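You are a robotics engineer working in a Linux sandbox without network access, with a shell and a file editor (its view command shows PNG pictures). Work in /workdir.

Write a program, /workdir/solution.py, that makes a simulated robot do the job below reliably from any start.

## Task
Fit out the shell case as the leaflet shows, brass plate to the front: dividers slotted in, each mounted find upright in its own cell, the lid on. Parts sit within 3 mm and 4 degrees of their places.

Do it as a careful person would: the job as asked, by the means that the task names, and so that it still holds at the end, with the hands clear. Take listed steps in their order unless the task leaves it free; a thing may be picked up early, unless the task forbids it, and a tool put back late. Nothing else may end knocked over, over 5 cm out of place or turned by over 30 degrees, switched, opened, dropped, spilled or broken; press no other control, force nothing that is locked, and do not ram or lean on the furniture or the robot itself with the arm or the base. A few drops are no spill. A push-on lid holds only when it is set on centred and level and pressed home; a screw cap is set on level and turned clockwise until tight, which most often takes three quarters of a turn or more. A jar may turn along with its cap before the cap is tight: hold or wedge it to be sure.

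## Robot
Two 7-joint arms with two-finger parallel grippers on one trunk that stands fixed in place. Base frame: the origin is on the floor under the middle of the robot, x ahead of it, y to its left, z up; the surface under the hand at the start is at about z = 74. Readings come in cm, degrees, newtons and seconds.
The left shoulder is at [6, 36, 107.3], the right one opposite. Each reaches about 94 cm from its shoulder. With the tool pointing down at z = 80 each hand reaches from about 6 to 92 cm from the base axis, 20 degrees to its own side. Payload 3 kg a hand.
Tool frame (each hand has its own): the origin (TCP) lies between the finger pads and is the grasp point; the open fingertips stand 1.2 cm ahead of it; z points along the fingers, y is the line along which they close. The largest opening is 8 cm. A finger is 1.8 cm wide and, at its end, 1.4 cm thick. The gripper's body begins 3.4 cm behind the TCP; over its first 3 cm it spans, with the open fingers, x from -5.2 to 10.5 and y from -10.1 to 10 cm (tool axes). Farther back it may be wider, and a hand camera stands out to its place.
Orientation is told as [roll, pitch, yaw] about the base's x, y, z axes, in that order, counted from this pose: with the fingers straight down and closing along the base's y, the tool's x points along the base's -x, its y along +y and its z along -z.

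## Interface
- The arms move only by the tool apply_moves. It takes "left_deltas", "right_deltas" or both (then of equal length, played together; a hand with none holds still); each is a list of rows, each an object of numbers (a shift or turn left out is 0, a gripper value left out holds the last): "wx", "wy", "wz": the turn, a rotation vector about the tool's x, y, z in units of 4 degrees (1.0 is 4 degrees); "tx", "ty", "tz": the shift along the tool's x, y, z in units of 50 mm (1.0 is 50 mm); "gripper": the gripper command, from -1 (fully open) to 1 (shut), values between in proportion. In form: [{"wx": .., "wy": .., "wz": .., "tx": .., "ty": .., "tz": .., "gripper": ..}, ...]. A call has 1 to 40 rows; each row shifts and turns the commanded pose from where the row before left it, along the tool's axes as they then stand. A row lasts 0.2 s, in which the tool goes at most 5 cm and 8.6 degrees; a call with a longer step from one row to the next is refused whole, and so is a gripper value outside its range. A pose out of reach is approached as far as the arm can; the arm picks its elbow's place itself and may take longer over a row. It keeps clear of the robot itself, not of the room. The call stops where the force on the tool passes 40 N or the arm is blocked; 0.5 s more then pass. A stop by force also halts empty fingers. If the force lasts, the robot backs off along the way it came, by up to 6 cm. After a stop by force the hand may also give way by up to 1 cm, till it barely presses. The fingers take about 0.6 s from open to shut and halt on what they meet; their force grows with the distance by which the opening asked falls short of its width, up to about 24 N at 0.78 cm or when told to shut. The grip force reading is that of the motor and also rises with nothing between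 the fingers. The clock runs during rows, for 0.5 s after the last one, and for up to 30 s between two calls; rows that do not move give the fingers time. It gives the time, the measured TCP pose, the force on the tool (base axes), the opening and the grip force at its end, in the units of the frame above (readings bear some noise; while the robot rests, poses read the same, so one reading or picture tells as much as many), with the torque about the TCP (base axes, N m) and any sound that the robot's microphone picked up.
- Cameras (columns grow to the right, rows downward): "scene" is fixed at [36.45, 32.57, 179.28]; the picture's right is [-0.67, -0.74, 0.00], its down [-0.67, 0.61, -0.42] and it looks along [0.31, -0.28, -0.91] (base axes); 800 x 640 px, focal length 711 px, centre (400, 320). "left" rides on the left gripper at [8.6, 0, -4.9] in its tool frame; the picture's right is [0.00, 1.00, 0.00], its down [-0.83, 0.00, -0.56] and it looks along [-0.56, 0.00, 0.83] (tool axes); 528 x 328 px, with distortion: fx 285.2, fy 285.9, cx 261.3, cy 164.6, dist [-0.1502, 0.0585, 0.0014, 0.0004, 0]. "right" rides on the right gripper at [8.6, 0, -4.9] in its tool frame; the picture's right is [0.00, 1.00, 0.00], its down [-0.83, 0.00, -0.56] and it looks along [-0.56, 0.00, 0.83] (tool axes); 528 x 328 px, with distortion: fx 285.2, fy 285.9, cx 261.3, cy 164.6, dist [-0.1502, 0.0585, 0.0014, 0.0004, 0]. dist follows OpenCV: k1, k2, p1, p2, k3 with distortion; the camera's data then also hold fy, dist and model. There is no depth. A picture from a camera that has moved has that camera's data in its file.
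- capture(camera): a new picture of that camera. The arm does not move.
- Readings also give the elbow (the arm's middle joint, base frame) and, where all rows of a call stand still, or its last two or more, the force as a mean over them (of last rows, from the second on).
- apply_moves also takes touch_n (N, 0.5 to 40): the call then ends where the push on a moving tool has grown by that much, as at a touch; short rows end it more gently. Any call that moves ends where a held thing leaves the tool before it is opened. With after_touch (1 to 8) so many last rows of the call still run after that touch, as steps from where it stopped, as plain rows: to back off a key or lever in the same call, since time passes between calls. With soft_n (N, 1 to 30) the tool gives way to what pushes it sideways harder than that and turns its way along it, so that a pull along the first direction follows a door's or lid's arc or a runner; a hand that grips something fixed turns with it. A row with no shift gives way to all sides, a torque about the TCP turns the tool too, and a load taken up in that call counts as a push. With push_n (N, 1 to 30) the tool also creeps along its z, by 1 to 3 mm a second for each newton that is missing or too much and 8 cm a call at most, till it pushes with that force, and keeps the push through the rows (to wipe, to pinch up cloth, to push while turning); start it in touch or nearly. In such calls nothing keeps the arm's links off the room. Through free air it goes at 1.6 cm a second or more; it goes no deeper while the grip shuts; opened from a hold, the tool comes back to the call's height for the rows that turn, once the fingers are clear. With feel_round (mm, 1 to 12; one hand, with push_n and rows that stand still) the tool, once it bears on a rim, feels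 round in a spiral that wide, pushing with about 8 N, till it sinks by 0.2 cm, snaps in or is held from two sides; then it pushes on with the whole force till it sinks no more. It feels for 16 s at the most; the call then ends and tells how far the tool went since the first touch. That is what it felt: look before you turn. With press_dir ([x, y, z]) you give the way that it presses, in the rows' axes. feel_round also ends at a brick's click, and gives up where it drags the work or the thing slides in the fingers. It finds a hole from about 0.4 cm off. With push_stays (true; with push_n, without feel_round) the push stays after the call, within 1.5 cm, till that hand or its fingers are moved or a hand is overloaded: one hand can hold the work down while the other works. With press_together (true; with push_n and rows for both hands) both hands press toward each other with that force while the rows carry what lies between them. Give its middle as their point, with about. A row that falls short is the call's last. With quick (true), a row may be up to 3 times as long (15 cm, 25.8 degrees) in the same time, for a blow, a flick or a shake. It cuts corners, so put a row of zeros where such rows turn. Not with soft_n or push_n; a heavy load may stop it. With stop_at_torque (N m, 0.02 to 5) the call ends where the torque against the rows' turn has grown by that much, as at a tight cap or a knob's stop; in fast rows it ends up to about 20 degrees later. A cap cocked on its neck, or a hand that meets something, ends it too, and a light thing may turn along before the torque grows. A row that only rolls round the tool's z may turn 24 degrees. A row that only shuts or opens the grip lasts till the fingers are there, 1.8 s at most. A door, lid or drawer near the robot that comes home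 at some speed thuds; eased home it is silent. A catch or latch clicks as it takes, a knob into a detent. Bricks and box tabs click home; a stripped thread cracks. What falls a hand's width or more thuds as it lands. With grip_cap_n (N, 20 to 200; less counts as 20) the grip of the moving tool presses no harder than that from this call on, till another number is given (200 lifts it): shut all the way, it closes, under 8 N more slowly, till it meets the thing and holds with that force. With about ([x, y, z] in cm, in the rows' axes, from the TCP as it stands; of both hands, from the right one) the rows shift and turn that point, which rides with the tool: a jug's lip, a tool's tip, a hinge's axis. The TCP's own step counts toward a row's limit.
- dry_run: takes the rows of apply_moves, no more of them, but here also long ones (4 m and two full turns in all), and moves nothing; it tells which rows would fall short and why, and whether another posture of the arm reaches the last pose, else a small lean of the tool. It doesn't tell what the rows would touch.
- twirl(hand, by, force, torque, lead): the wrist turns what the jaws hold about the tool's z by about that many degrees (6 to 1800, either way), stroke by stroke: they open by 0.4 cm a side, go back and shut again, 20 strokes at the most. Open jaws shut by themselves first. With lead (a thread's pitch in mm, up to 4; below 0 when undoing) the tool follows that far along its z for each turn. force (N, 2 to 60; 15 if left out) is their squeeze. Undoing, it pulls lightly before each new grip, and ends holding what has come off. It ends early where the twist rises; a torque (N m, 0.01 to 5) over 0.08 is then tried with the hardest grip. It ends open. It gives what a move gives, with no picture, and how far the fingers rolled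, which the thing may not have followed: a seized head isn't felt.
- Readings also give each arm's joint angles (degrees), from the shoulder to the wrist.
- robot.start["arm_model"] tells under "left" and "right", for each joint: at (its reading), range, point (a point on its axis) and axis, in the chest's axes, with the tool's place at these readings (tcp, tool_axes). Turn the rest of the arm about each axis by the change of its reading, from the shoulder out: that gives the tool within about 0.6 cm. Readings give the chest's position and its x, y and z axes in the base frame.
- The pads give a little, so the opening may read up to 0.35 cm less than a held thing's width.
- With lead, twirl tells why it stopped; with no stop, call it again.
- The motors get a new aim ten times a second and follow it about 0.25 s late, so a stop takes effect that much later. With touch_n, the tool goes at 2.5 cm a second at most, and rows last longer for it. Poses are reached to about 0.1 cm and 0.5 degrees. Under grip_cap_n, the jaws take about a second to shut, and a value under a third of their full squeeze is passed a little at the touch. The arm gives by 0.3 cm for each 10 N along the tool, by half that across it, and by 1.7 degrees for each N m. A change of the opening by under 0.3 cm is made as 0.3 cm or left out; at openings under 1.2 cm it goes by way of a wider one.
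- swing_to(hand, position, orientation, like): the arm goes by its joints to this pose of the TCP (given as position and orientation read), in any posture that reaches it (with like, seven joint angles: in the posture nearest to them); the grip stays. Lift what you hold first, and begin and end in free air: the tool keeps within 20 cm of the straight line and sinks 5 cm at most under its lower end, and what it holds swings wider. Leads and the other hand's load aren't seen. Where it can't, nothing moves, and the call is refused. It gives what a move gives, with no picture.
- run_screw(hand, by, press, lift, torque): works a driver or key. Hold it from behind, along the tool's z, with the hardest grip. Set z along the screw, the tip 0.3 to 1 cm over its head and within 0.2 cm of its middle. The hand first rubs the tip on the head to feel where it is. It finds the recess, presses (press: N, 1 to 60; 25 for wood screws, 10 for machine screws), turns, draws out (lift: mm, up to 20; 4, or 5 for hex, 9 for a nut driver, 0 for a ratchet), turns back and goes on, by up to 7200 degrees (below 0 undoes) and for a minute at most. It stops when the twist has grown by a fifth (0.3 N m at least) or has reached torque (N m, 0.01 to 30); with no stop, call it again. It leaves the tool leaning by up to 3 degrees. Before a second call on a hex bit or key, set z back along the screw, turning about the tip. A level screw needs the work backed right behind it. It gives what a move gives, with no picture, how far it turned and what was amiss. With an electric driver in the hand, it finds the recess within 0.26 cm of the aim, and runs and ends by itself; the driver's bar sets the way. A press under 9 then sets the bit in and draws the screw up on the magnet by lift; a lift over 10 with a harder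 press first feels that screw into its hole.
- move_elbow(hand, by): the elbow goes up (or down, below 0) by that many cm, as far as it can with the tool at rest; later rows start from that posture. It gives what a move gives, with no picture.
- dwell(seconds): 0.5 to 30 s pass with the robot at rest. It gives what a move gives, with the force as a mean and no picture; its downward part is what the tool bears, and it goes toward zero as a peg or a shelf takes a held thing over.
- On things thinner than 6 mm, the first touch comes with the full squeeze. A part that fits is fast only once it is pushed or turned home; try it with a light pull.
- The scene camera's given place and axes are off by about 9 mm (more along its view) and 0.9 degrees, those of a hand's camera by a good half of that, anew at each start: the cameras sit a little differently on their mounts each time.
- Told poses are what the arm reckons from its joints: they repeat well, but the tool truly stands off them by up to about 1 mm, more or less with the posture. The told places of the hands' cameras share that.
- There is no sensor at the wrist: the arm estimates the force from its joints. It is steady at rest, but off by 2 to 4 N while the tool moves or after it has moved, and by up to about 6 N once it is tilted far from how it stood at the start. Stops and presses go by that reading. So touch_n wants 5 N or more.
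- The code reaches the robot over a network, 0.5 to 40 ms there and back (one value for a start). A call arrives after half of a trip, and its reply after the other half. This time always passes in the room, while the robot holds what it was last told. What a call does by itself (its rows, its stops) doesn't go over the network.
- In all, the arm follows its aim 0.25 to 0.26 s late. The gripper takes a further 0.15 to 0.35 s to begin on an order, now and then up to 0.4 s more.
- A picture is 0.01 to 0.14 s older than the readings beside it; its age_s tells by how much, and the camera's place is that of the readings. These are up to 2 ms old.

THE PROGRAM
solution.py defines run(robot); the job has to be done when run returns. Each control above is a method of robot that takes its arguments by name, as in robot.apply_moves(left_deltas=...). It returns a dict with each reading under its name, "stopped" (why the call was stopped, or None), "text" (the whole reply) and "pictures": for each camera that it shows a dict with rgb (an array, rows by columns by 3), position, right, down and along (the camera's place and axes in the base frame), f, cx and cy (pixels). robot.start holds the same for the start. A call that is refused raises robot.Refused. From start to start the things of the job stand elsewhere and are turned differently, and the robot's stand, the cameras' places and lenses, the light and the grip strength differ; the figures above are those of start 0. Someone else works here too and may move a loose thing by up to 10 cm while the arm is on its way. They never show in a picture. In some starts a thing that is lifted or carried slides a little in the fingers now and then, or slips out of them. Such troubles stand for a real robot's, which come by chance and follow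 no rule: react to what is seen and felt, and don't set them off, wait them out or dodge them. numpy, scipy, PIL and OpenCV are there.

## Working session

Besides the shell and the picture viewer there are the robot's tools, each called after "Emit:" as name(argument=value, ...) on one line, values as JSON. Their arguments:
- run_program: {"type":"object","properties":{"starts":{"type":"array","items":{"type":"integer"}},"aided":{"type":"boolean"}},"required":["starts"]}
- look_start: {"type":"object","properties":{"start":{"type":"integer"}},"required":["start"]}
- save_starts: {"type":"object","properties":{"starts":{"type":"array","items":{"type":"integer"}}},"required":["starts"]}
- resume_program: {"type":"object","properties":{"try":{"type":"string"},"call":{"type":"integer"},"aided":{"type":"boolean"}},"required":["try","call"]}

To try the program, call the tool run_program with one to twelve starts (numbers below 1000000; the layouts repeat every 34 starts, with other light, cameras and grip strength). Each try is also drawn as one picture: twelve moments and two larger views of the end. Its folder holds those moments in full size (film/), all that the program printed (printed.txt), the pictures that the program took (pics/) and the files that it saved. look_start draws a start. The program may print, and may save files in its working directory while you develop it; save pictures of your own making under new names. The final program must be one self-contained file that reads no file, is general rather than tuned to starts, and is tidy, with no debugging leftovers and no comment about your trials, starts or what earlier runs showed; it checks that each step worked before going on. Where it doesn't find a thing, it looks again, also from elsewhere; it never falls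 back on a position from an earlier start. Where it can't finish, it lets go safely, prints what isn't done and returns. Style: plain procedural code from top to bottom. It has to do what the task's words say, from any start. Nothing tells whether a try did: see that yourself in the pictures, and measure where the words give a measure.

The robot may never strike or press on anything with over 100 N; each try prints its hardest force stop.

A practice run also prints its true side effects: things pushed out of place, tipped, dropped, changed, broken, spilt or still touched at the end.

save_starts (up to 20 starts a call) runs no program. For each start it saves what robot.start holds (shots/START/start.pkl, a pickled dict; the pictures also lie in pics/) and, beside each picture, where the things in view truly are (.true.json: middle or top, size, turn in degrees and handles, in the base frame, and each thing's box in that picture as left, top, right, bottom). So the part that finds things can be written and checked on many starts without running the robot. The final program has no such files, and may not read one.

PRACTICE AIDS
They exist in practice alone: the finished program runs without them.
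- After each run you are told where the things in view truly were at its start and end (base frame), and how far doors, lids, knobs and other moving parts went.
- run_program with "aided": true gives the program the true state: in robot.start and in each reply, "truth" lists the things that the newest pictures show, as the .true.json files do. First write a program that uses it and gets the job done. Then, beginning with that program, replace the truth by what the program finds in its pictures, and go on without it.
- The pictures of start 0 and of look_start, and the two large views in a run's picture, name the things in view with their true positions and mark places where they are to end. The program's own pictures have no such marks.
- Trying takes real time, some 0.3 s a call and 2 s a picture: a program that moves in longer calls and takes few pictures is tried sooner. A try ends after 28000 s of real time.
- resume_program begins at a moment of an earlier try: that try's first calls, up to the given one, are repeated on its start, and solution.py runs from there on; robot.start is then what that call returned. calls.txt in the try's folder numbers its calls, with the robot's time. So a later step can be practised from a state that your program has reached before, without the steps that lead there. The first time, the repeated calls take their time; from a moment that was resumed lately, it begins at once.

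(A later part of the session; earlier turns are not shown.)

```bash
cd /workdir && cat src/h_dividers.py
```

```text
# ---------------------------------------------------------------- the dividers

def half_turned(pose, turn):
    return pose @ flat_pose((0, 0, 0), turn)


def divider_hold(kind, ahead, height):
    """The tool on a divider's faces, its camera toward the -y end, which lies that far ahead."""
    return tool_pose((0, ahead - DIVIDER_LENGTH[kind] / 2, height), 90)


def turn_into_slot(hand, slot, hold):
    """The half turn with which a hand best brings a divider to its slot; None if it gets there with neither."""
    turn = max((0, 180), key=lambda turn: spare_reach(hand, half_turned(slot_pose(slot), turn) @ hold))
    return turn if spare_reach(hand, half_turned(slot_pose(slot), turn) @ hold) > 0.6 else None


def sees_end(hand, ahead):
    """Whether the end of a divider that a hand holds shows in its camera's picture."""
    return ahead < CAMERA_PLACE[0] - 0.85 + world["mount"][hand][4:] @ (-CAMERA_AXIS[2], CAMERA_AXIS[0])


def ways_into_slot(slot, pose, gap=DIVIDER_GAP, choices=2):
    """Hands, grips and turns that take an upright divider from a pose to a slot, the best first."""
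    kind = slot[0]
    ways = []
    for hand, flip, ahead, height, turn in product(SIDE, (0, 180), ENDS_AHEAD[kind][:choices], DIVIDER_GRIPS, (0, 180)):
        hold = divider_hold(kind, ahead, height)
        pick, place = half_turned(pose, flip) @ hold, half_turned(slot_pose(slot), turn) @ hold
        spare = min(spare_reach(hand, pick), spare_reach(hand, place))
        if spare > 0.6:
            swing = abs(tool_angles(hand, pick)[1] - tool_angles(hand, place)[1])
            merit = (min(room_round(pick, gap, kind), 0.3) - height / 10 + ahead / 50 + 0.1 * sees_end(hand, ahead)
                     - swing / 5000 + min(spare, 2) / 50)
            ways.append((merit, hand, half_turned(pose, flip), hold, turn))
    return sorted(ways, key=lambda way: -way[0])


def draw_board_near(kind):
    """Pulls a board nearer till a hand reaches its far divider from straight above."""
    hand = world["stock"][kind]
    slot = next(slot for slot in reversed(SLOTS) if slot[0] == kind)
    for _ in range(3):
        for distance in np.arange(0, MOST_PULL, 0.5):
            if ways_into_slot(slot, holder_rows(kind)[-1] @ pose_of((0.2 - distance, 0, 0)), choices=1):
                break
        if distance == 0:
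            return
        slide_board(hand, -distance - 0.6)


def locate_divider(kind):
    hand = world["stock"][kind]
    holders = carried(world["boards"][hand], (HOLDERS_AHEAD[0], 0, 2))

    def nearest(view):
        note_finds(view)
        world["lid"] = lid_in(view, world["lid"])
        return next((pose for pose in spot_dividers(view, kind, hand)
                     if all(np.linalg.norm(pose[:3, 3] - point) > 2 for point in world["loose"][kind])), None)

    return seek(f"a {kind} divider", hand, holders + (-2, 0, 0), nearest, 30)


def take_divider(hand, kind, pose, hold):
    """Grips a divider and lifts it from its holders; tells whether it is in the hand."""
    set_gap(hand, DIVIDER_GAP)
    travel(hand, pose @ pose_of((0, -2, 4.5)) @ hold)
    view = look(hand)
    seen = fit_outline([view], pose, divider_outline(kind), (0, 0, 0.5, 0.3, 0.3, 0), (12, 6))[0]
    seen, share, _ = fit_outline([view], seen, end_outline(kind, ANY_CHANGE), (0, 0, 0.5, 0.3, 0.3, 0), (4, 2))
    print("   hover", view["n"], ps(inverse(pose) @ seen), round(share, 2), _)
    if share < 0.5 or apart(seen, pose)[0] > 0.7:
        return False
    if move(hand, seen @ pose_of(UP * 2.5) @ hold, seen @ hold, step=0.5, touch_n=TOUCH):
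        settle(hand, seen @ hold)
        gap = set_gap(hand, 0); st(hand, "gripped")
        if 0.2 < gap < 0.6:
            rise(hand, seen[2, 3] + hold[2, 3] + 1.5, step=0.3)
            rise(hand, DIVIDER_CARRY)
            return True
        set_gap(hand, DIVIDER_GAP)
    rise(hand, CLEAR)
    return False


def hover_over_case(hand, goal, height, screens):
    """Carries a part to the pose that goal() gives, and looks whether the case still stands there."""
    for _ in range(3):
        travel(hand, at_height(goal(), height), height, step=3)
        view = look(hand)
        view["screens"] = screens(view["tool"])
        if check_case(view):
            return
        see_case(hand)
    raise Trouble("the case cannot be made out")


def divider_on_wall(view, kind, rough):
    """The pose of a divider that stands on a wall of the case, under the hand."""
    outline, spread = end_outline(kind, MORE_TEAL), (0, 0, 0.5, 0.15, 0.5, 0)
    fits = [fit_outline([view], rough @ pose_of((0, slid, 0)), outline, spread, (width, 10, 3, 2))
            for slid, width in ((0, 30), (0, 10), (0.6, 14), (-0.6, 14), (1.2, 14))]
    fits = [fit for fit in fits if fit[1] > 0.5 and abs((inverse(rough) @ fit[0])[0, 3]) < 0.3]
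    fit = max(fits, key=lambda fit: fit[1] + 0.2 * (fit[2][4] < 0.1) - apart(fit[0], rough)[0] / 5, default=[rough])
    print("   held", view["n"], ps(inverse(rough) @ fit[0]), fit[1:])
    return fit[0]


def gauge_divider(hand, slot, turn, hold, height):
    """Stands the held divider on a wall, which levels it, and gives the tool's pose on it."""
    kind, place, yaw = slot

    def on_wall():
        middle = np.sign(place) * np.add(CASE_HALF, CASE_INSIDE) / 2
        tops = [world["case"] @ flat_pose((*side * middle, CASE_HEIGHT), yaw + turn) for side in (-1, 1)]
        return max(tops, key=lambda top: spare_reach(hand, top @ hold)) @ hold

    hover_over_case(hand, on_wall, height, lambda tool: [divider_box(kind, tool @ inverse(hold))])
    move(hand, shifted(on_wall(), 0.3 * UP), step=0.3, touch_n=TOUCH)
    move(hand, shifted(on_wall(), -1.2 * UP), step=0.1, touch_n=JAM)
    rough = tool_now(hand) @ inverse(tool_pose((0, *hold[1:3, 3]), 90)); print("   on wall", ps(inverse(on_wall() @ inverse(hold)) @ rough))
    pose = divider_on_wall(look(hand), kind, flat_pose((*rough[:2, 3], TABLE + CASE_HEIGHT), yaw_of(rough)))
    hold = inverse(pose) @ tool_now(hand)
    rise(hand, tool_now(hand)[2, 3] + 0.8, step=0.4)
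    return hold


def lower_divider(hand, slot, turn, hold):
    """Lets one end into its slot and pushes it home, then the other; tells whether the divider slid down."""
    def stage(height, back, slant=0.0, aside=0.0, swing=0.0):
        """The tool with the divider's -y end raised, drawn back and set aside, and its other end lifted and swung."""
        end = pose_of((0, -DIVIDER_LENGTH[slot[0]] / 2, 0))
        moved = pose_of((aside, back, height), turned((slant, 0, swing)))
        return half_turned(slot_pose(slot), turn) @ end @ moved @ inverse(end) @ hold

    def rub(start, *stages):
        """Rubs what rests on an edge to and fro, so that it drops into its slot."""
        slack = world["aim"][hand] @ inverse(stage(*start))
        move(hand, *[slack @ stage(*each) for each in stages], step=0.1, turn=0.4, touch_n=JAM)

    above, inside = (CASE_DEPTH + 0.5, 0.15, 3), CASE_DEPTH - 0.55
    hover_over_case(hand, lambda: stage(*above), stage(*above)[2, 3], lambda tool: [divider_box(slot[0], tool @ inverse(hold))])
    settle(hand, stage(*above), 0.035)
    for start, *stages in (
            [(inside + 0.2, 0.15, 3, aside) for aside in (0, 0.25, -0.25, 0)],
            [(inside, 0.15, 3), (inside, -0.25, 3)],
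            [(inside, -0.2), (inside - 0.1, -0.2, 0, 0, 1.5), (inside - 0.3, -0.2, 0, 0, -1.5), (inside - 0.4, -0.2)]):
        creep(hand, stage(*start))
        rub(start, *stages); print("   step", ps(hold @ inverse(stage(0, 0)) @ tool_now(hand) @ inverse(hold)), reading(hand, "wrist_force"))
    for _ in range(2):
        creep(hand, stage(-0.2, -0.17)); print("   step D", ps(hold @ inverse(stage(0, 0)) @ tool_now(hand) @ inverse(hold)), reading(hand, "wrist_force"))
        if (tool_now(hand) - stage(0, 0))[2, 3] < 0.25:
            return True
    return False


def seat_divider(slot, hand, turn, hold):
    """Puts the held divider into its slots and lets it go; one that missed them hangs askew and is carried higher."""
    height = DIVIDER_CARRY
    for aside, along in ((0, 0), (0, 0), (0.15, 0), (-0.15, 0), (0, -0.15), (0, 0.15), (0.3, -0.1), (-0.3, -0.1)):
        hold = gauge_divider(hand, slot, turn, hold, height)
        if lower_divider(hand, slot, turn, shifted(hold, (aside, along, 0))):
            set_gap(hand, DIVIDER_GAP)
            rise(hand, CLEAR, step=0.5)
            return
        look(hand); pt(slot[0])
        height = DIVIDER_CARRY + 4
        rise(hand, height, step=0.3)
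    raise Trouble(f"a {slot[0]} divider does not go into its slots")


def locate_loose_divider(slot, point):
    """The pose of a divider that has left the fingers near a point, be it in its slot or not."""
    near = [np.array([*point[:2], TABLE + 2]) + offset for offset in ((0, 0, 0), (-5, 8, 0), (5, -8, 0))]
    for target in near + table_places(point):
        hand = nearer_hand(target)
        views = [look_from_afar(hand, target, 30, bearing(hand, target) / 3 + yaw, lean) for yaw, lean in ((-40, -4), (0, 28), (40, -4))]
        note_finds(views[1])
        world["lid"] = lid_in(views[1], world["lid"])
        world["case"] = case_in(views[1], world["case"])
        pose = spot_loose_divider(views, slot, target)
        print("FALLEN", views[0]["n"], None if pose is None else ps(pose @ pose_of(UP * 1.3))); pt(slot[0])
        if pose is not None:
            return pose
    raise Trouble(f"a {slot[0]} divider is nowhere to be seen")


def grip_fallen(hand, tool, gap, width):
    """Comes down along the tool's axis, grips something that wide and lifts it; tells whether it did."""
    set_gap(hand, gap)
    above = tool @ pose_of(-3.5 * UP)
    travel(hand, above, CLEAR + 2)
    settle(hand, above)
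    creep(hand, tool, step=0.35)
    st(hand, "at fallen %.2f" % apart(tool_now(hand), tool)[0])
    if (apart(tool_now(hand), tool)[0] < 0.5 and abs(set_gap(hand, max(width - 0.7, 0), grip_cap_n=20) - width) < 0.4
            and abs(set_gap(hand, 0, grip_cap_n=200) - width) < 0.3):
        st(hand, "gripped")
        rise(hand, tool[2, 3] + 3, step=0.4)
        rise(hand, CLEAR + 2)
        return True
    st(hand, "missed")
    set_gap(hand, gap, grip_cap_n=200)
    move(hand, above, step=0.5)
    return False


def ways_to_hand_over(slot, pose):
    """For a lying divider: a hand that takes it by its edges, and how the other hand then gets it by its faces."""
    kind = slot[0]
    ways = []
    for giver, flip, from_end, camera in product(SIDE, (0, 180), (0.7, 1.3, 2.2, 3.5, 4.5, 5.7), (1, -1)):
        lying = half_turned(pose, flip)
        down, along = np.array([-np.sign(lying[2, 0]), 0, 0]), np.array([0, camera, 0])
        grip = pose_of((0, DIVIDER_LENGTH[kind] / 2 - from_end, DIVIDER_HEIGHT / 2) + down * (DIVIDER_THICK / 2 + 0.15 - FINGERTIP),
                       np.array([along, np.cross(down, along), down]).T)
        ahead, or_else = ENDS_AHEAD[kind]
        apart_enough = DIVIDER_LENGTH[kind] - from_end - ahead > 9
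        hold = divider_hold(kind, ahead if apart_enough and sees_end(OTHER[giver], ahead) else or_else, DIVIDER_GRIPS[0])
        meeting = min((pose_of(HANDOVER, turned((45 * SIDE[giver], 0, 0)) @ turned(UP * yaw)) for yaw in (90, -90)),
                      key=lambda each: (each @ grip)[2, 2])
        turn = turn_into_slot(OTHER[giver], slot, hold)
        if turn is not None and spare_reach(giver, lying @ grip) > 0.4:
            room = room_round(shifted(lying @ grip, 0.45 * UP), LYING_GAP)
            if room > 0.03:
                ways.append((min(room, 0.25) + 0.03 * camera - abs(from_end - 2) / 50, giver, lying, grip, meeting, hold, turn))
    return sorted(ways, key=lambda way: -way[0])


def hand_over(giver, grip, meeting, hold):
    """The other hand takes the divider over in the air; tells whether it has it."""
    taker = OTHER[giver]
    gives, takes = meeting @ grip, meeting @ hold
    rise(giver, HANDOVER[2] - 4, step=3)
    move(giver, gives, step=3, turn=5, rest=3)
    settle(giver, gives)
    set_gap(taker, 7.5)
    move(taker, takes @ pose_of(-9 * UP), takes @ pose_of(-3 * UP), step=3, rest=3)
    settle(taker, takes @ pose_of(-3 * UP))
    st(giver, "giver %.2f %.2f" % apart(tool_now(giver), gives)); look(taker)
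    taken = creep(taker, takes, step=0.5) and 0.2 < set_gap(taker, 0) < 0.6
    st(taker, "taker %.2f %.2f" % apart(tool_now(taker), takes))
    leaver, world["holding"] = (giver, taker) if taken else (taker, giver)
    set_gap(leaver, 4.5)
    back = world["aim"][leaver] @ pose_of(-8 * UP)
    move(leaver, back, step=1.5)
    move(leaver, shifted(back, (0, SIDE[leaver] * 20, 0)))
    park(leaver)
    return taken


def squared_up(pose):
    """The upright or lying pose by which a loose divider is gripped, and by how much it leans off that."""
    roll = np.degrees(np.arctan2(pose[2, 0], pose[2, 2]))
    lean = roll if abs(roll) < 40 else roll - 90 * np.sign(roll)
    rest = lean if abs(lean) < 13 else lean - 12 * np.sign(lean)
    middle = pose_of(UP * DIVIDER_HEIGHT / 2)
    return nudged(pose @ middle, (0, rest, 0, 0, 0, 0)) @ inverse(middle), abs(rest)


def ways_for_loose(slot, pose):
    """The ways to take a loose divider for which the fingers have room."""
    level, lean = squared_up(pose)
    if tilt_of(level) > 45:
        return ways_to_hand_over(slot, level)
    gap = DIVIDER_GAP + np.radians(lean) * DIVIDER_HEIGHT
    return [(*way, gap) for way in ways_into_slot(slot, level, gap) if room_round(way[2] @ way[3], gap) > 0]


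def take_loose_divider(kind, way):
    """Picks up a divider however it rests; gives the hand, its turn and its hold, or None if that failed."""
    if tilt_of(way[2]) <= 45:
        _, hand, pose, hold, turn, gap = way
        return (hand, turn, hold) if grip_fallen(hand, pose @ hold, gap, DIVIDER_THICK) else None
    _, giver, pose, grip, meeting, hold, turn = way
    if not grip_fallen(giver, pose @ grip, LYING_GAP, DIVIDER_HEIGHT):
        return None
    if not any(hand_over(giver, grip, meeting, hold) for _ in range(2)):
        raise Trouble(f"a {kind} divider cannot be handed over")
    return OTHER[giver], turn, hold


def shift_divider(kind, pose, attempt):
    """Slides a divider that the fingers cannot take: nearer if it is out of reach, or else along its length."""
    middle = pose @ pose_of(UP * DIVIDER_HEIGHT / 2)
    level = flat_pose(middle[:3, 3] - 0.1 * UP, wrapped(heading(middle[:3, 1]) - 90, 180))
    hand, end = nearer_hand(level[:3, 3]), DIVIDER_LENGTH[kind] / 2
    before = world["boards"][hand]

    def room(side):
        return min(room_round(level @ tool_pose((0, y, FINGERTIP + 0.4)), 0) for y in (-side * (end + 2.3), side * (end + 2.5)))

    if spare_reach(hand, level @ tool_pose((0, 0, FINGERTIP))) < 0.5:
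        shove(hand, level @ pose_of((DIVIDER_HEIGHT / 2, 0, 0)), (-3, 0, 0))
    else:
        side = max((-SIDE[hand], SIDE[hand])[::(-1) ** (attempt // 3)], key=lambda side: min(room(side), 0.1))
        shove(hand, level @ pose_of((0, -side * end, 0)), (0, 4.5 * side, 0), 0.1)
    survey(hand)
    world["drawn"][hand] += (before - world["boards"][hand])[0, 3]


def take_stock_divider(slot, attempt):
    """Takes a divider from its holders; gives the hand, its turn and its hold, or None if that failed."""
    ways = ways_into_slot(slot, locate_divider(slot[0]))
    if not ways:
        draw_board_near(slot[0])
        return None
    merit, hand, pose, hold, turn = ways[attempt // 2 % len(ways)]
    print("divider", slot, hand, "merit %.2f" % merit, ps(pose), hold[2, 3], turn)
    return (hand, turn, hold) if take_divider(hand, slot[0], pose, hold) else None


def sits_in_slot(slot, pose):
    ends = [(0, side * DIVIDER_LENGTH[slot[0]] / 2, DIVIDER_HEIGHT / 2) for side in (-1, 1)]
    seen = carried(inverse(slot_pose(slot)) @ pose, ends)
    return np.all(np.abs(seen[seen[:, 1].argsort()] - ends) < (0.6, 3.0, 0.6)) and tilt_of(pose) < 30


def slot_divider(slot):
    """Fits a divider into a slot; one that was dropped goes first, if the fingers can get at it."""
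    kind, loose, misses = slot[0], world["loose"][slot[0]], 0
    for attempt in range(14):
        pose, ways = None, []
        if loose:
            pose = locate_loose_divider(slot, loose.pop())
            if sits_in_slot(slot, pose):
                world["slotted"].append(slot); print("RESULT divider", ps(inverse(slot_pose(slot)) @ pose))
                return
            loose.append(pose[:3, 3])
            ways = [] if misses > 1 and squared_up(pose)[1] > 3 else ways_for_loose(slot, pose); print("   ways", [float(round(way[0], 2)) for way in ways[:6]], "tilt %.0f" % tilt_of(pose))
        if not ways and world["taken"][kind] == len(HOLDERS_AHEAD):
            shift_divider(kind, pose, attempt)
            misses = 0
            continue
        try:
            held = take_loose_divider(kind, ways[attempt // 3 % len(ways)]) if ways else take_stock_divider(slot, attempt)
            if held is None:
                misses += 1
                continue
            seat_divider(slot, *held)
            left_at = slot_pose(slot)
        except Slipped as slip:
            left_at = slip.args[0] @ pose_of((-2, 0, 0))
        if ways:
            loose.pop()
        else:
            world["taken"][kind] += 1
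        loose.append(left_at[:3, 3])
    raise Trouble(f"a {kind} divider does not go into its slots")
```

```bash
cd /workdir && grep -h "LOST\|EVENT" runs/056_*/printed.txt | head -20; grep -h CARRY runs/056_*/printed.txt | awk '{print $2, $(NF-2), $NF}' | sort | uniq -c | sort -k3 -n | head -40; cat src/j_lid.py | head -120
```

```text
EVENT call 74 t=142 right [67.19 -15.81 81.34 | y 117.77 t -0.00 0.22] gap 3.6 stopped in row 4 (right hand): the held thing left the tool; the commanded pose is now the measured one []
LOST D yellow cockle gap 3.63 F 23 -> 3.60 23 [ 67.19 -15.81  81.34] ([41.9, -40.0, 99.1], 0) stopped in row 4 (right hand): the held thing left the tool; the comma
EVENT call 180 t=360 right [65.41 -11.50 76.58 | y -171.63 t -0.10 -0.01] gap 3.6 stopped in row 17 (right hand): the held thing left the tool; the commanded pose is now the measured one []
EVENT call 68 t=134 right [72.58 -13.48 76.20 | y -27.22 t 0.13 0.04] gap 3.6 stopped in row 3 (right hand): the held thing left the tool; the commanded pose is now the measured one []
EVENT call 94 t=193 right [72.56 -13.39 76.40 | y -27.42 t 0.00 0.22] gap 3.58 stopped in row 3 (right hand): the held thing left the tool; the commanded pose is now the measured one []
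EVENT call 120 t=247 right [72.75 -13.31 76.39 | y -25.82 t -0.00 0.22] gap 3.58 stopped in row 3 (right hand): the held thing left the tool; the commanded pose is now the measured one []
EVENT call 146 t=301 right [65.04 -35.52 76.50 | y 170.58 t -0.05 0.31] gap 3.58 stopped in row 3 (right hand): the held thing left the tool; the commanded pose is now the measured one []
EVENT call 172 t=357 right [72.97 -13.39 76.44 | y -26.42 t 0.22 0.45] gap 3.58 stopped in row 3 (right hand): the held thing left the tool; the commanded pose is now the measured one []
EVENT call 81 t=152 right [68.37 -23.43 76.25 | y 119.15 t 0.04 0.14] gap 3.6 stopped in row 3 (right hand): the held thing left the tool; the commanded pose is now the measured one []
EVENT call 133 t=250 right [75.84 -31.32 76.32 | y 167.55 t 0.02 0.10] gap 3.6 stopped in row 3 (right hand): the held thing left the tool; the commanded pose is now the measured one []
EVENT call 94 t=172 right [68.67 -28.22 76.28 | y 118.97 t -0.09 -0.05] gap 3.6 stopped in row 3 (right hand): the held thing left the tool; the commanded pose is now the measured one []
EVENT call 146 t=274 right [68.83 -28.17 76.22 | y 118.67 t -0.10 0.18] gap 3.6 stopped in row 3 (right hand): the held thing left the tool; the commanded pose is now the measured one []
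EVENT call 68 t=135 right [68.28 -15.67 76.21 | y -173.19 t -0.01 0.10] gap 3.63 stopped in row 3 (right hand): the held thing left the tool; the commanded pose is now the measured one []
EVENT call 94 t=188 right [75.87 -31.11 76.26 | y 165.11 t -0.05 -0.19] gap 3.63 stopped in row 3 (right hand): the held thing left the tool; the commanded pose is now the measured one []
EVENT call 199 t=396 right [76.12 -17.24 77.04 | y 55.31 t 0.22 -0.03] gap 3.63 stopped in row 1 (right hand): the held thing left the tool; the commanded pose is now the measured one []
      1 D -0.09 0
      1 C -0.08 0
      1 D -0.08 0
      1 D -0.07 0
      3 C -0.06 0
      3 D -0.06 0
      1 D -0.05 0
      2 C -0.05 0
      1 C -0.04 1
      2 C -0.04 0
      2 D -0.04 0
      3 C -0.03 0
      3 D -0.03 0
      1 C -0.02 0
      1 D -0.02 0
      5 C -0.01 0
      6 D -0.01 0
      2 D 0.00 0
      3 C 0.00 0
      1 C 0.01 1
      3 D 0.01 0
      1 C 0.02 1
      1 D 0.02 0
      1 D 0.02 1
      3 C 0.02 0
      2 C 0.03 0
      2 D 0.03 0
      2 D 0.04 0
      4 C 0.04 0
      1 C 0.05 0
      1 D 0.05 1
      2 D 0.05 0
      1 C 0.06 1
      1 C 0.07 0
      1 D 0.07 0
      2 D 0.08 0
      3 C 0.08 0
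      1 C 0.09 0
      1 D 0.09 0
      1 D 0.09 1


# ---------------------------------------------------------------- the lid

def lid_seat(turn=0):
    return world["case"] @ flat_pose((0, 0, CASE_HEIGHT - LID_LIP), turn)


def ways_onto_case(pose):
    """Hands, grips and turns that take the lid to the case, the best first; the camera looks down from a corner."""
    ways = []
    for hand, yaw, turn in product(SIDE, (48, -48, 132, -132), (0, 180)):
        hold = tool_pose(UP * KNOB_GRIP, yaw, KNOB_LEAN)
        pick, place = pose @ hold, lid_seat(turn) @ hold
        spare = min(spare_reach(hand, pick), spare_reach(hand, place))
        if spare > 0.7:
            yaws = [tool_angles(hand, each)[1] for each in (pick, place)]
            ways.append((abs(yaws[0] - yaws[1]) + abs(yaws[1]) / 5 - 30 * min(spare, 4), hand, hold, turn))
    return sorted(ways, key=lambda way: way[0])


def take_lid(hand, pose, hold):
    """Grips the lid's knob and lifts it; tells whether it is in the hand."""
    set_gap(hand, 4)
    travel(hand, pose @ pose_of(UP * 4.5) @ hold)
    view = look(hand)
    seen, share, _ = fit_outline([view], pose, lid_outline, (0.1, 0.1, 0.5, 0.3, 0.3, 0.05), (12, 6, 3, 2))
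    print("   hover", view["n"], ps(inverse(pose) @ seen), round(share, 2), _); pt("glazed")
    if share < 0.5 or apart(seen, pose)[0] > 0.7:
        return False
    if move(hand, seen @ pose_of(UP * 2.5) @ hold, seen @ hold, step=0.5, touch_n=TOUCH):
        settle(hand, seen @ hold)
        gap = set_gap(hand, 0); st(hand, "gripped")
        if 1.4 < gap < 2.1:
            rise(hand, LID_CARRY, step=0.5)
            return True
        set_gap(hand, 4)
    rise(hand, CLEAR)
    return False


def lid_in_hand(view, hold):
    """The pose of the held lid, which may have slid down in the fingers."""
    expected = view["tool"] @ inverse(hold)
    fits = [fit_outline([view], shifted(expected, -slid * UP), lid_outline, (1, 1, 2, 0.3, 0.3, 0.3), widths)
            for slid, widths in product((0, -0.5, 0.5, 1), ((6, 3, 2), (24, 12, 6, 3, 2)))]
    held, share, _ = max(fits, key=lambda fit: fit[1] - apart(fit[0], expected)[0] / 5)
    print("   held", view["n"], ps(hold @ inverse(view["tool"]) @ held), round(share, 2), _); pt("glazed")
    return held if share > 0.5 else expected


def line_up_lid(hand, turn, hold):
    """Holds the lid just over the case and measures both through its glass.

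    Gives the tool's pose on the lid, or None if the case is not where it was.
    """
    travel(hand, at_height(lid_seat(turn) @ hold, LID_CARRY), LID_CARRY, step=2)
    hold = inverse(lid_in_hand(look(hand), hold)) @ tool_now(hand)
    move(hand, shifted(lid_seat(turn), UP * (LID_LIP + 0.7)) @ hold, step=0.4, touch_n=TOUCH)
    view = look(hand)
    held = lid_in_hand(view, hold)
    view["screens"] = frame_boxes(held, LID_FRAME, LID_TOP)
    return inverse(held) @ view["tool"] if check_case(view, grid_outline) else None


def lower_lid(hand, turn, hold):
    """Presses the held lid down into the case, circling where it catches on the rim; tells whether it went home."""
    seat = lid_seat(turn) @ hold
    above = shifted(seat, UP * (LID_LIP + 0.2))
    move(hand, above, step=0.3, touch_n=TOUCH)
    settle(hand, above, 0.035)
    for radius, most in ((0, 0.22), (0.1, 0.3), (0.2, 0.36)):
        if radius:
            pressing = at_height(seat, tool_now(hand)[2, 3] - 0.15)
            move(hand, *[shifted(pressing, radius * turned(UP * 30 * k)[:, 0]) for k in range(13)], pressing, touch_n=JAM)
        ok = creep(hand, shifted(seat, -0.3 * UP), 0.2)
        st(hand, "lid down %s %s" % (radius, ps(inverse(lid_seat(turn)) @ tool_now(hand) @ inverse(hold))))
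        if (tool_now(hand) - seat)[2, 3] < most:
            return True
    return False


def seat_lid(hand, turn, hold):
    """Puts the held lid on; if the case has moved, the lid goes back and the case is sought anew."""
    for _ in range(3):
        hold = line_up_lid(hand, turn, hold)
        if hold is None:
            put_back(hand)
            see_case(hand)
            return
        if lower_lid(hand, turn, hold):
            break
    set_gap(hand, 4)
    rise(hand, CLEAR + 2)
    world["lid"] = lid_seat()


def put_lid_on():
    for attempt in range(8):
        world["lid"] = seek("the lid", nearer_hand(world["lid"][:3, 3]), world["lid"][:3, 3], lid_in, 28)
        off = inverse(lid_seat()) @ world["lid"]; print("lid at", ps(off))
        if np.all(np.abs(off[:3, 3]) < (0.5, 0.5, 0.2)) and tilt_of(off) < 0.7 and abs(wrapped(yaw_of(off), 180)) < 2:
            world["shut"] = True
            return
        ways = ways_onto_case(world["lid"])
        if not ways:
            raise Trouble("the lid is out of reach")
        _, hand, hold, turn = ways[attempt // 2 % len(ways)]
        try:
            if take_lid(hand, world["lid"], hold):
                seat_lid(hand, turn, hold)
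        except Slipped:
            world["lid"] = at_height(tool_now(hand) @ inverse(hold), TABLE)
    raise Trouble("the lid is not on")
```

```bash
cd /workdir && grep -h "EVENT" runs/05[1345]_*/printed.txt runs/04[2-9]_*/printed.txt | grep -v "injected\|elbow" | cut -c1-260 | grep -i "left the tool\|slip" | head -60
```

```text
EVENT call 256 t=413 left [84.62 38.37 82.23 | y -91.30 t -0.20 0.20] gap 0.0 stopped in row 5 (left hand): the held thing left the tool; the commanded pose is now the measured one []
EVENT slip 1 view 44 [84.62 38.37 82.23] long divider [84.5, 35.1, 76.1] y-1 t0; glazed case lid [64.7, 35.1, 76.5] y-1 t0
EVENT call 801 t=1342 right [65.25 5.76 81.19 | y -28.95 t -0.18 0.10] gap 1.2 stopped in row 11 (right hand): the held thing left the tool; the commanded pose is now the measured one []
EVENT slip 1 view 105 [62.29 18.65 80.08] short divider [68.9, 14.7, 76.5] y-90 t0; long divider [65.8, 11.2, 76.5] y0 t0
EVENT call 635 t=1075 left [61.04 -19.34 81.01 | y 14.26 t 0.10 0.02] gap 0.0 stopped in row 6 (left hand): the held thing left the tool; the commanded pose is now the measured one []
EVENT slip 1 view 89 [ 61.04 -19.34  81.01] purple scallop [61.9, -23.4, 75.7] y136 t165; beige whelk [65.4, -13.0, 76.1] y-170 t0
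EVENT call 525 t=860 right [73.12 -6.24 81.12 | y -3.67 t 0.11 0.19] gap 0.0 stopped in row 11 (right hand): the held thing left the tool; the commanded pose is now the measured one []
EVENT slip 1 view 81 [73.12 -6.24 81.12] white sand dollar [73.3, -9.8, 75.5] y-20 t21; orange starfish [72.0, -14.0, 75.8] y52 t0
EVENT call 400 t=669 left [69.95 -2.56 81.19 | y -46.63 t -0.42 0.15] gap 0.24 stopped in row 10 (left hand): the held thing left the tool; the commanded pose is now the measured one []
   EVENT held by the shell left t=669 [69.95 -2.56 81.19 | y -46.63 t -0.42 0.15] F [1.1, 0.0, 0.1] gap 0.24 0.1 stopped in row 10 (left hand): the held thing left the tool; 
EVENT slip 1 view 67 [69.97 -2.52 84.  ] long divider [68.5, -0.1, 76.5] y-180 t0; green sea glass [68.3, -5.3, 78.6] y-12 t0
EVENT call 52 t=82 right [54.80 -15.05 81.14 | y -52.47 t -0.18 -20.73] gap 2.56 stopped in row 6 (right hand): the held thing left the tool; the commanded pose is now the measured one []
EVENT slip 1 view 20 [ 54.79 -15.06  81.24] green sea glass [53.7, -14.3, 74.8] y-137 t0; beige whelk [64.3, -13.8, 76.1] y125 t0
EVENT call 647 t=1036 right [55.79 -24.35 81.20 | y -76.62 t -0.05 -0.22] gap 3.0 stopped in row 6 (right hand): the held thing left the tool; the commanded pose is now the measured one []
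EVENT slip 1 view 99 [ 55.93 -24.34  76.58] pink scallop [65.1, -24.5, 75.7] y-11 t165; yellow cockle [58.8, -1.9, 76.3] y2 t0
EVENT call 920 t=1471 right [70.09 -33.83 81.14 | y 43.82 t 0.00 0.00] gap 2.7 stopped in row 5 (right hand): the held thing left the tool; the commanded pose is now the measured one []
EVENT slip 1 view 126 [65.46 -1.94 81.18] short divider [65.5, 1.5, 76.5] y90 t0; white sand dollar [71.6, -1.9, 76.1] y0 t0
EVENT call 340 t=521 right [67.14 -23.94 81.17 | y -38.18 t -0.28 -0.03] gap 0.0 stopped in row 5 (right hand): the held thing left the tool; the commanded pose is now the measured one []
EVENT slip 1 view 51 [ 67.14 -23.94  81.17] beige whelk [65.4, -20.7, 76.1] y46 t0; pink scallop [66.4, -27.6, 75.8] y27 t0
EVENT call 285 t=432 right [66.93 -6.33 82.61 | y 179.63 t -0.10 -0.20] gap 0.0 stopped in row 1 (right hand): the held thing left the tool; the commanded pose is now the measured one []
EVENT slip 1 view 46 [66.93 -6.31 82.52] short divider [65.2, -6.2, 79.9] y90 t0; orange starfish [71.9, -14.5, 75.8] y-139 t0
EVENT slip 1 view 43 [63.35 18.14 81.71] short divider [65.7, 19.5, 78.2] y-89 t90; long divider [62.1, 14.6, 76.5] y-180 t0
EVENT slip 1 view 29 [68.2   7.54 81.7 ] long divider [68.2, 4.5, 76.5] y0 t0; orange starfish [71.8, -15.5, 75.8] y-20 t0
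EVENT slip 1 view 27 [68.66 27.77 82.41] glazed case lid [64.5, 34.8, 76.5] y86 t0; long divider [77.5, 32.4, 75.0] y-2 t90
EVENT slip 1 view 26 [55.34  7.68 82.36] long divider [56.7, 4.8, 78.8] y0 t90; green sea glass [58.9, -12.9, 75.6] y14 t0
EVENT slip 2 view 51 [61.83  7.44 81.76] long divider [61.8, 3.7, 78.2] y1 t10; long divider [68.0, 4.5, 76.5] y-179 t0
EVENT slip 1 view 30 [55.43  7.48 82.56] long divider [59.5, 11.4, 78.0] y3 t91; green sea glass [54.6, -13.1, 75.6] y-41 t0
EVENT slip 1 view 33 [68.1   7.58 81.75] long divider [64.7, 4.4, 78.8] y0 t90; beige whelk [68.4, -11.3, 76.1] y-144 t0
EVENT slip 1 view 40 [84.89 35.72 82.44] long divider [82.9, 32.2, 75.5] y0 t112; glazed case lid [65.7, 30.8, 76.5] y167 t0
EVENT slip 1 view 30 [55.38  2.52 82.56] long divider [58.8, 1.5, 77.7] y-156 t73; green sea glass [55.4, -18.4, 75.6] y-151 t0
EVENT slip 1 view 26 [80.   37.78 82.54] long divider [80.0, 34.8, 76.1] y-2 t0; long divider [84.8, 34.7, 76.1] y-1 t0
EVENT slip 2 view 38 [84.91 37.64 82.68] long divider [84.9, 34.7, 76.1] y-2 t0; glazed case lid [65.0, 35.1, 76.5] y-1 t0
EVENT slip 3 view 50 [ 79.15 -25.37  82.54] short divider [77.4, -23.5, 75.5] y0 t115; short divider [83.9, -23.6, 76.1] y0 t0
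EVENT slip 4 view 66 [ 83.98 -25.34  82.72] short divider [87.3, -23.7, 74.7] y0 t112; white sand dollar [71.5, -23.5, 75.7] y24 t0
EVENT slip 5 view 97 [67.4  21.82 84.13] glazed case lid [66.3, 27.2, 78.0] y-1 t9; short divider [70.2, 8.1, 76.5] y90 t0
EVENT slip 1 view 24 [62.88 16.66 82.51] long divider [68.5, 20.8, 79.1] y1 t10; glazed case lid [65.6, 30.8, 76.5] y4 t0
EVENT slip 2 view 36 [84.91 37.13 82.51] long divider [84.9, 34.0, 76.1] y0 t0; glazed case lid [65.6, 30.8, 76.5] y4 t0
EVENT slip 3 view 48 [ 79.6  -25.64  82.76] short divider [79.7, -23.7, 76.1] y-4 t0; short divider [84.5, -24.1, 76.1] y-4 t0
EVENT slip 4 view 60 [ 84.52 -25.94  82.36] short divider [84.7, -24.2, 76.1] y-4 t0; blue sea glass [74.9, -32.1, 75.6] y-33 t0
EVENT slip 5 view 74 [69.74  4.66 83.94] long divider [66.8, 4.6, 76.5] y0 t0; glazed case lid [69.3, 7.6, 80.3] y1 t0
EVENT slip 1 view 30 [62.95 16.42 82.56] long divider [68.0, 19.8, 79.2] y-1 t14; glazed case lid [64.8, 34.2, 76.5] y-3 t0
EVENT slip 2 view 42 [84.7  35.94 82.49] long divider [84.6, 33.1, 76.1] y-3 t0; glazed case lid [64.8, 34.2, 76.5] y-3 t0
EVENT slip 3 view 54 [ 69.73 -10.68  82.58] orange starfish [72.1, -11.7, 75.8] y-40 t0; short divider [70.2, -15.6, 75.0] y49 t90
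EVENT slip 4 view 67 [ 74.85 -15.03  82.65] short divider [76.8, -17.8, 75.9] y19 t65; orange starfish [72.1, -11.7, 75.8] y-40 t0
EVENT call 551 t=824 right [62.39 -12.63 95.63 | y 56.08 t 20.89 6.16] gap 0.0 stopped in row 12 (right hand): the held thing left the tool; the commanded pose is now the measured one ['thud', 'heard: thud']
EVENT slip 5 view 71 [ 62.39 -12.63  95.63] beige whelk [61.2, -12.5, 76.1] y-119 t0; green sea glass [54.8, -13.3, 75.6] y-165 t0
EVENT slip 6 view 86 [69.65  6.56 84.35] short divider [70.0, 8.2, 76.5] y-90 t0; long divider [66.9, 4.6, 76.5] y1 t0
EVENT slip 1 view 26 [71.97 21.64 82.61] long divider [77.2, 24.8, 76.1] y-3 t0; glazed case lid [62.9, 28.1, 76.5] y-92 t0
EVENT slip 2 view 66 [67.83 14.18 82.5 ] long divider [73.8, 17.8, 79.0] y-1 t8; long divider [68.1, -0.5, 76.5] y0 t0
EVENT slip 3 view 78 [ 73.38 -22.94  82.59] short divider [77.0, -24.9, 76.1] y-17 t0; orange starfish [72.3, -18.7, 75.8] y36 t0
EVENT slip 4 view 90 [ 84.6  -30.31  82.64] short divider [82.6, -28.7, 75.5] y0 t113; white sand dollar [72.9, -28.5, 75.7] y0 t0
EVENT slip 5 view 108 [70.24 -0.49 83.94] glazed case lid [70.3, -0.3, 79.7] y-180 t0; long divider [67.2, -0.4, 76.5] y0 t0
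EVENT slip 1 view 27 [70.93 22.29 82.62] long divider [76.1, 26.2, 76.1] y-1 t0; glazed case lid [64.6, 30.5, 76.5] y-1 t0
EVENT slip 2 view 61 [67.08 16.99 83.89] glazed case lid [65.8, 22.9, 76.5] y0 t0; long divider [74.0, -1.2, 78.3] y-2 t10
EVENT slip 1 view 30 [80.18 25.19 82.43] long divider [80.0, 28.3, 76.1] y3 t0; long divider [84.8, 28.5, 76.1] y3 t0
EVENT slip 2 view 42 [65.66 12.9  82.58] long divider [72.2, 16.7, 79.0] y3 t9; glazed case lid [65.0, 25.2, 76.5] y-101 t0
EVENT slip 3 view 54 [ 69.46 -18.68  82.64] beige whelk [65.3, -20.7, 76.1] y46 t0; short divider [74.4, -20.9, 75.7] y-63 t125
EVENT slip 4 view 73 [ 79.08 -24.36  82.64] short divider [82.1, -26.1, 75.0] y-1 t90; white sand dollar [75.0, -31.0, 75.7] y-38 t0
EVENT slip 5 view 88 [69.63 -0.38 83.97] glazed case lid [69.5, -0.4, 80.0] y-180 t2; long divider [66.7, -0.5, 76.5] y1 t0
EVENT slip 1 view 28 [69.08 21.52 82.61] long divider [73.5, 26.1, 78.8] y0 t11; glazed case lid [64.6, 35.4, 76.5] y-2 t0
```

```bash
cd /workdir && cp -r src src_bak_056 && cat ed.py && grep -n "set_gap(hand, 0)\|set_gap(taker, 0)\|set_gap(hand, 0," src/*.py && grep -h -A1 "EVENT" runs/056_*/printed.txt | grep -v EVENT | grep -v "^--" | cut -c1-60 | awk '{print $1,$2}' | sort | uniq -c; grep -n "relay\|measure purple\|hover\|touched\|gripped" runs/055_start119/printed.txt | head -24
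```

```text
def sub(f,a,b,n=1):
    s=open('/workdir/src/'+f).read(); assert a in s,(f,a); open('/workdir/src/'+f,'w').write(s.replace(a,b,n))
def func(f,name,new):
    """replace a top-level function"""
    import re
    s=open('/workdir/src/'+f).read()
    m=re.search(r'^def %s\(.*?(?=^\n\n\S|\Z)'%name,s,re.S|re.M); assert m,(f,name)
    open('/workdir/src/'+f,'w').write(s[:m.start()]+new.strip('\n')+'\n'+s[m.end():])
src/h_dividers.py:79:        gap = set_gap(hand, 0); st(hand, "gripped")
src/h_dividers.py:200:            and abs(set_gap(hand, 0, grip_cap_n=200) - width) < 0.3):
src/h_dividers.py:244:    taken = creep(taker, takes, step=0.5) and 0.2 < set_gap(taker, 0) < 0.6
src/i_finds.py:123:    set_gap(hand, 0)
src/j_lid.py:33:        gap = set_gap(hand, 0); st(hand, "gripped")
     13 CARRY D
      1 LOST D
7:   measure purple scallop 17 [81.70 -36.77 74.54 | y -142.83 t 16.39 0.78] 0.85 off 0.9
8:relay purple scallop right [61.50 -34.33 74.80 | y -127.83 t 0.00 0.00]
9:   hover 18 [-0.02 0.00 0.00 | y 0.00 t -0.00 0.00] 0.83
10:   touched right t=76 [81.00 -32.57 83.89 | y 44.82 t -15.20 13.80] F [1.5, -0.2, -0.1] gap 4.8 0.1  
11:   measure purple scallop 19 [81.71 -36.74 74.52 | y -142.85 t 16.58 0.79] 0.85 off 0.9
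12:relay purple scallop right [61.50 -34.33 74.80 | y -127.85 t 0.00 0.00]
13:   hover 20 [0.03 0.02 0.00 | y 0.00 t 0.00 -0.00] 0.81
14:   touched right t=87 [81.52 -32.23 83.97 | y 51.09 t -16.57 12.27] F [2.0, 0.6, 1.4] gap 4.8 0.1  
15:   measure purple scallop 21 [81.72 -36.72 74.55 | y -142.61 t 16.64 0.79] 0.84 off 0.9
16:relay purple scallop right [61.50 -34.33 74.80 | y -127.61 t 0.00 0.00]
17:   hover 22 [0.04 0.03 0.00 | y 0.00 t -0.00 0.00] 0.75
18:   touched right t=97 [81.48 -32.11 83.98 | y 51.13 t -16.93 12.30] F [1.9, 1.5, -0.7] gap 4.8 0.1  
32:   hover 30 [0.03 0.03 0.00 | y 0.07 t 0.00 0.00] 1.0 [0.   0.   0.18 0.02 0.01 0.  ]
33:   gripped left t=214 [80.09 35.97 77.01 | y -87.52 t 0.00 0.00] F [-0.2, 0.1, 0.8] gap 0.38 23.1  
68:   hover 38 [0.13 -0.02 0.00 | y -0.06 t 0.00 0.00] 1.0 [0.   0.   0.17 0.02 0.01 0.  ]
69:   gripped left t=297 [84.80 36.14 77.02 | y -87.52 t 0.10 0.10] F [0.5, -2.1, 0.7] gap 0.38 23.1  
104:   hover 46 [-0.03 0.00 0.00 | y 0.34 t 0.00 0.00] 1.0 [0.   0.   0.18 0.02 0.01 0.  ]
105:   gripped right t=386 [78.96 -24.77 77.05 | y 93.32 t 0.00 0.00] F [0.8, -1.5, 0.5] gap 0.35 23.0  
140:   hover 54 [-0.09 -0.04 0.00 | y -0.01 t 0.00 0.00] 1.0 [0.   0.   0.17 0.02 0.01 0.  ]
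141:   gripped right t=476 [83.79 -24.48 76.96 | y 93.32 t 0.21 -0.19] F [1.9, -2.0, 0.0] gap 0.35 23.2  
201:   hover 71 [-0.03 -0.09 0.00 | y -0.00 t 0.00 0.00] 0.52
202:   gripped left t=662 [52.39 -15.37 76.84 | y 26.88 t 0.09 0.27] F [-0.7, -2.2, 0.8] gap 3.57 22.4  
211:   hover 75 [0.02 0.08 0.00 | y -0.00 t 0.00 0.00] 0.56
212:   gripped right t=713 [71.93 -23.23 76.77 | y 145.52 t 0.05 -0.28] F [1.7, -2.6, -0.1] gap 3.58 22.3  
```

```bash
cd /workdir && grep -n -B8 -A6 "EVENT" runs/055_start117/printed.txt | cut -c1-220 | head -50; cat dv.py
```

```text
246-      T mounted blue sea glass [58.3, 22.1, 76.0] 0.0 0
247-RES blue sea glass push lag 0.21 0.0 wanted [-0.22  0.19] -0.0 left [ 0.31 -0.32] -0.4
248-   press left [-0.87 1.80 0.00 | y -69.37 t 0.00 0.00] tips 1.72
249-   preload [-0.17 -0.05 -0.31] [-0.1, 2.2, 5.0]
250-   check_case 87 [-0.00 0.02 0.00 | y -0.01 t 0.00 0.00] 0.91
251-   CELL blue sea glass 87 [-0.27 -0.01 0.03 | y 0.55 t 0.00 0.00] score 1.78 share 0.98
252-      T mounted blue sea glass [58.4, 21.8, 76.0] 0.0 0
253-RES blue sea glass push lag -0.12 0.0 wanted [ 0.31 -0.32] -0.4 left [0.27 0.01] -0.6
254:EVENT call 614 t=965 left [56.84 21.74 78.16 | y 1.74 t 0.30 -0.09] gap 0.99 stopped in row 9 (left hand): the force on the tool passed its limit at 40 N (the readings are from after the stop); the commanded pose is 
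255-   press left [-1.85 -0.06 0.00 | y 1.89 t 0.00 0.00] tips 1.76
256-   preload [0. 0. 0.] [-0.3, -0.4, -0.1]
257-   check_case 88 [-0.06 -0.05 0.00 | y 0.15 t 0.00 0.00] 0.92
258-   CELL blue sea glass 88 [-0.22 0.01 0.03 | y 0.37 t 0.00 0.00] score 1.81 share 0.98
259-      T mounted blue sea glass [58.4, 21.8, 76.0] 0.0 0
260-RES blue sea glass push lag 0.06 0.0 wanted [0.27 0.01] -0.6 left [ 0.22 -0.01] -0.4
import pickle,glob,sys,cv2,numpy as np
def ps(T):
    t, y = tilt_and_yaw(T)
    return "[%.2f %.2f %.2f | y %.2f t %.2f %.2f]" % (*T[:3, 3], y, t[0], t[1])
def lib():
    g={"ps":ps}
    for f in sorted(glob.glob('/workdir/src/[a-z]_*.py')): exec(compile(open(f).read(),f,'exec'),g)
    return g
globals().update({k:v for k,v in lib().items() if not k.startswith('__')})
np.set_printoptions(precision=2, suppress=True, linewidth=160)
def rundir(r): return glob.glob('/workdir/runs/%03d_*'%r)[0] if isinstance(r,int) else r
def getv(r,n):
    d=pickle.load(open('%s/v%03d.pkl'%(rundir(r),n),'rb'))
    world.clear(); world.update(skew={c:np.eye(4) for c in ("left","right","scene")}); world.update(d["world"])
    v=view_of(d['picture'],d['camera'],d['tool'],d['gap']); v['time']=d['time']; return v
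def bgr(v): return np.clip(v['image'],0,255).astype(np.uint8)[:,:,::-1].copy()
def ps(T):
    t, y = tilt_and_yaw(T)
    return "[%.2f %.2f %.2f | y %.2f t %.2f %.2f]" % (*T[:3, 3], y, t[0], t[1])
def overlay(v,items,scale=2):
    im=cv2.resize(bgr(v),None,fx=scale,fy=scale,interpolation=cv2.INTER_CUBIC)
    for pose,outline in items:
        s=find_edges(v,pose,outline,2)
        if not len(s['found']): continue
        u=project(v,carried(pose,s['points'])); m=np.abs(((u-s['pixels'])*s['normals']).sum(1))
        for p,ok in zip(u,s['found']&(m<1.2)):
            cv2.circle(im,tuple(np.round(((p+.5)*scale-.5)*8).astype(int).tolist()),10,(0,255,0) if ok else (0,0,255),-1,cv2.LINE_AA,3)
    return im
def tile(ims,cols,out='/workdir/v/a.png',labels=None):
    h=max(i.shape[0] for i in ims); w=max(i.shape[1] for i in ims)
    ims=[cv2.copyMakeBorder(i,0,h-i.shape[0],0,w-i.shape[1],0) for i in ims]
    for i,l in zip(ims,labels or []): cv2.putText(i,str(l),(4,16),0,0.55,(0,255,255),2)
    while len(ims)%cols: ims.append(np.zeros_like(ims[0]))
    cv2.imwrite(out,np.vstack([np.hstack(ims[i:i+cols]) for i in range(0,len(ims),cols)]))
if __name__=='__main__':
    r=sys.argv[1]; r=int(r) if r.isdigit() else r; sc=float(sys.argv[2]); ns=[int(a) for a in sys.argv[4:]]
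    tile([cv2.resize(bgr(getv(r,n)),None,fx=sc,fy=sc,interpolation=cv2.INTER_CUBIC if sc>1 else cv2.INTER_AREA) for n in ns],int(sys.argv[3]),labels=ns)
```

```bash
cd /workdir && sed -n 1,12p runs/055_start119/printed.txt | cut -c1-200; sed -n 28,48p runs/055_start119/calls.txt | cut -c1-250; grep -n "purple" runs/055_start119/printed.txt | sed -n 7,20p | cut -c1-200
```

```text
calibrate left 0.99 [ 0.16  0.62  0.1  -0.02  0.03  0.15] [73.78 4.51 74.00 | y 0.11 t 0.00 0.00]
calibrate right 0.98 [-0.05 -0.26  0.04  0.33 -0.53 -0.16] [73.79 4.47 74.00 | y 0.07 t 0.00 0.00]
   board 14 [71.44 31.87 74.00 | y 2.22 t 0.00 0.00] [71.37 31.87 74.00 | y 2.17 t 0.00 0.00] [0.8]
   board 15 [72.13 -23.33 74.00 | y 2.76 t 0.00 0.00] [71.99 -23.32 74.00 | y 2.73 t 0.00 0.00] [0.78]
MARK looked call 36 t=58
   measure green sea glass 16 [55.44 -15.14 74.77 | y 168.90 t 0.00 0.00] 0.96 off -0.9
   measure purple scallop 17 [81.70 -36.77 74.54 | y -142.83 t 16.39 0.78] 0.85 off 0.9
relay purple scallop right [61.50 -34.33 74.80 | y -127.83 t 0.00 0.00]
   hover 18 [-0.02 0.00 0.00 | y 0.00 t -0.00 0.00] 0.83
   touched right t=76 [81.00 -32.57 83.89 | y 44.82 t -15.20 13.80] F [1.5, -0.2, -0.1] gap 4.8 0.1  
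   measure purple scallop 19 [81.71 -36.74 74.52 | y -142.85 t 16.58 0.79] 0.85 off 0.9
relay purple scallop right [61.50 -34.33 74.80 | y -127.85 t 0.00 0.00]
28 39.7 s apply_moves
29 39.7 s capture
30 41.3 s apply_moves
31 45.1 s swing_to
32 47.4 s apply_moves
33 47.5 s capture
34 55.1 s swing_to
35 57.7 s apply_moves
36 57.7 s capture
37 65.5 s apply_moves
38 65.5 s capture
39 70.0 s apply_moves
40 70.1 s capture
41 72.4 s apply_moves
42 74.6 s apply_moves
43 74.7 s capture
44 76.1 s apply_moves
45 77.0 s apply_moves
46 79.7 s apply_moves
47 81.5 s apply_moves
48 81.5 s capture
257:   measure purple scallop 89 [80.13 -37.19 74.42 | y -112.08 t 14.30 0.79] 0.84 off 1.3
304:   measure purple scallop 104 [80.12 -37.22 74.42 | y -112.39 t 14.17 0.78] 0.86 off 1.4
359:   measure purple scallop 122 [80.11 -37.20 74.41 | y -112.39 t 14.22 0.79] 0.86 off 1.3
360:relay purple scallop right [70.01 -33.92 74.80 | y -97.39 t 0.00 0.00]
364:   measure purple scallop 124 [70.01 -33.85 74.81 | y -98.12 t 0.00 0.00] 0.89 off -2.6
365:place purple scallop right merit 0.70 yaw 142
372:   CELL purple scallop 127 [0.90 0.12 0.00 | y -48.50 t 0.00 0.00] score 0.02 share 0.00
373:      T mounted purple scallop [69.8, -31.9, 75.8] -98.0 0
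375:   CELL purple scallop 128 [0.90 -1.44 0.00 | y -35.00 t 0.00 0.00] score 0.03 share 0.00
376:      T mounted purple scallop [69.8, -31.9, 75.8] -98.0 0
377:   measure purple scallop 131 [69.77 -31.93 74.82 | y -97.71 t 0.00 0.00] 0.88 off -4.5
378:place purple scallop right merit 0.70 yaw 142
382:      T mounted purple scallop [65.6, -1.9, 80.3] 0.0 0
385:   CELL purple scallop 134 [0.21 -0.12 -0.03 | y 0.78 t 0.00 0.00] score 0.82 share 0.78
```

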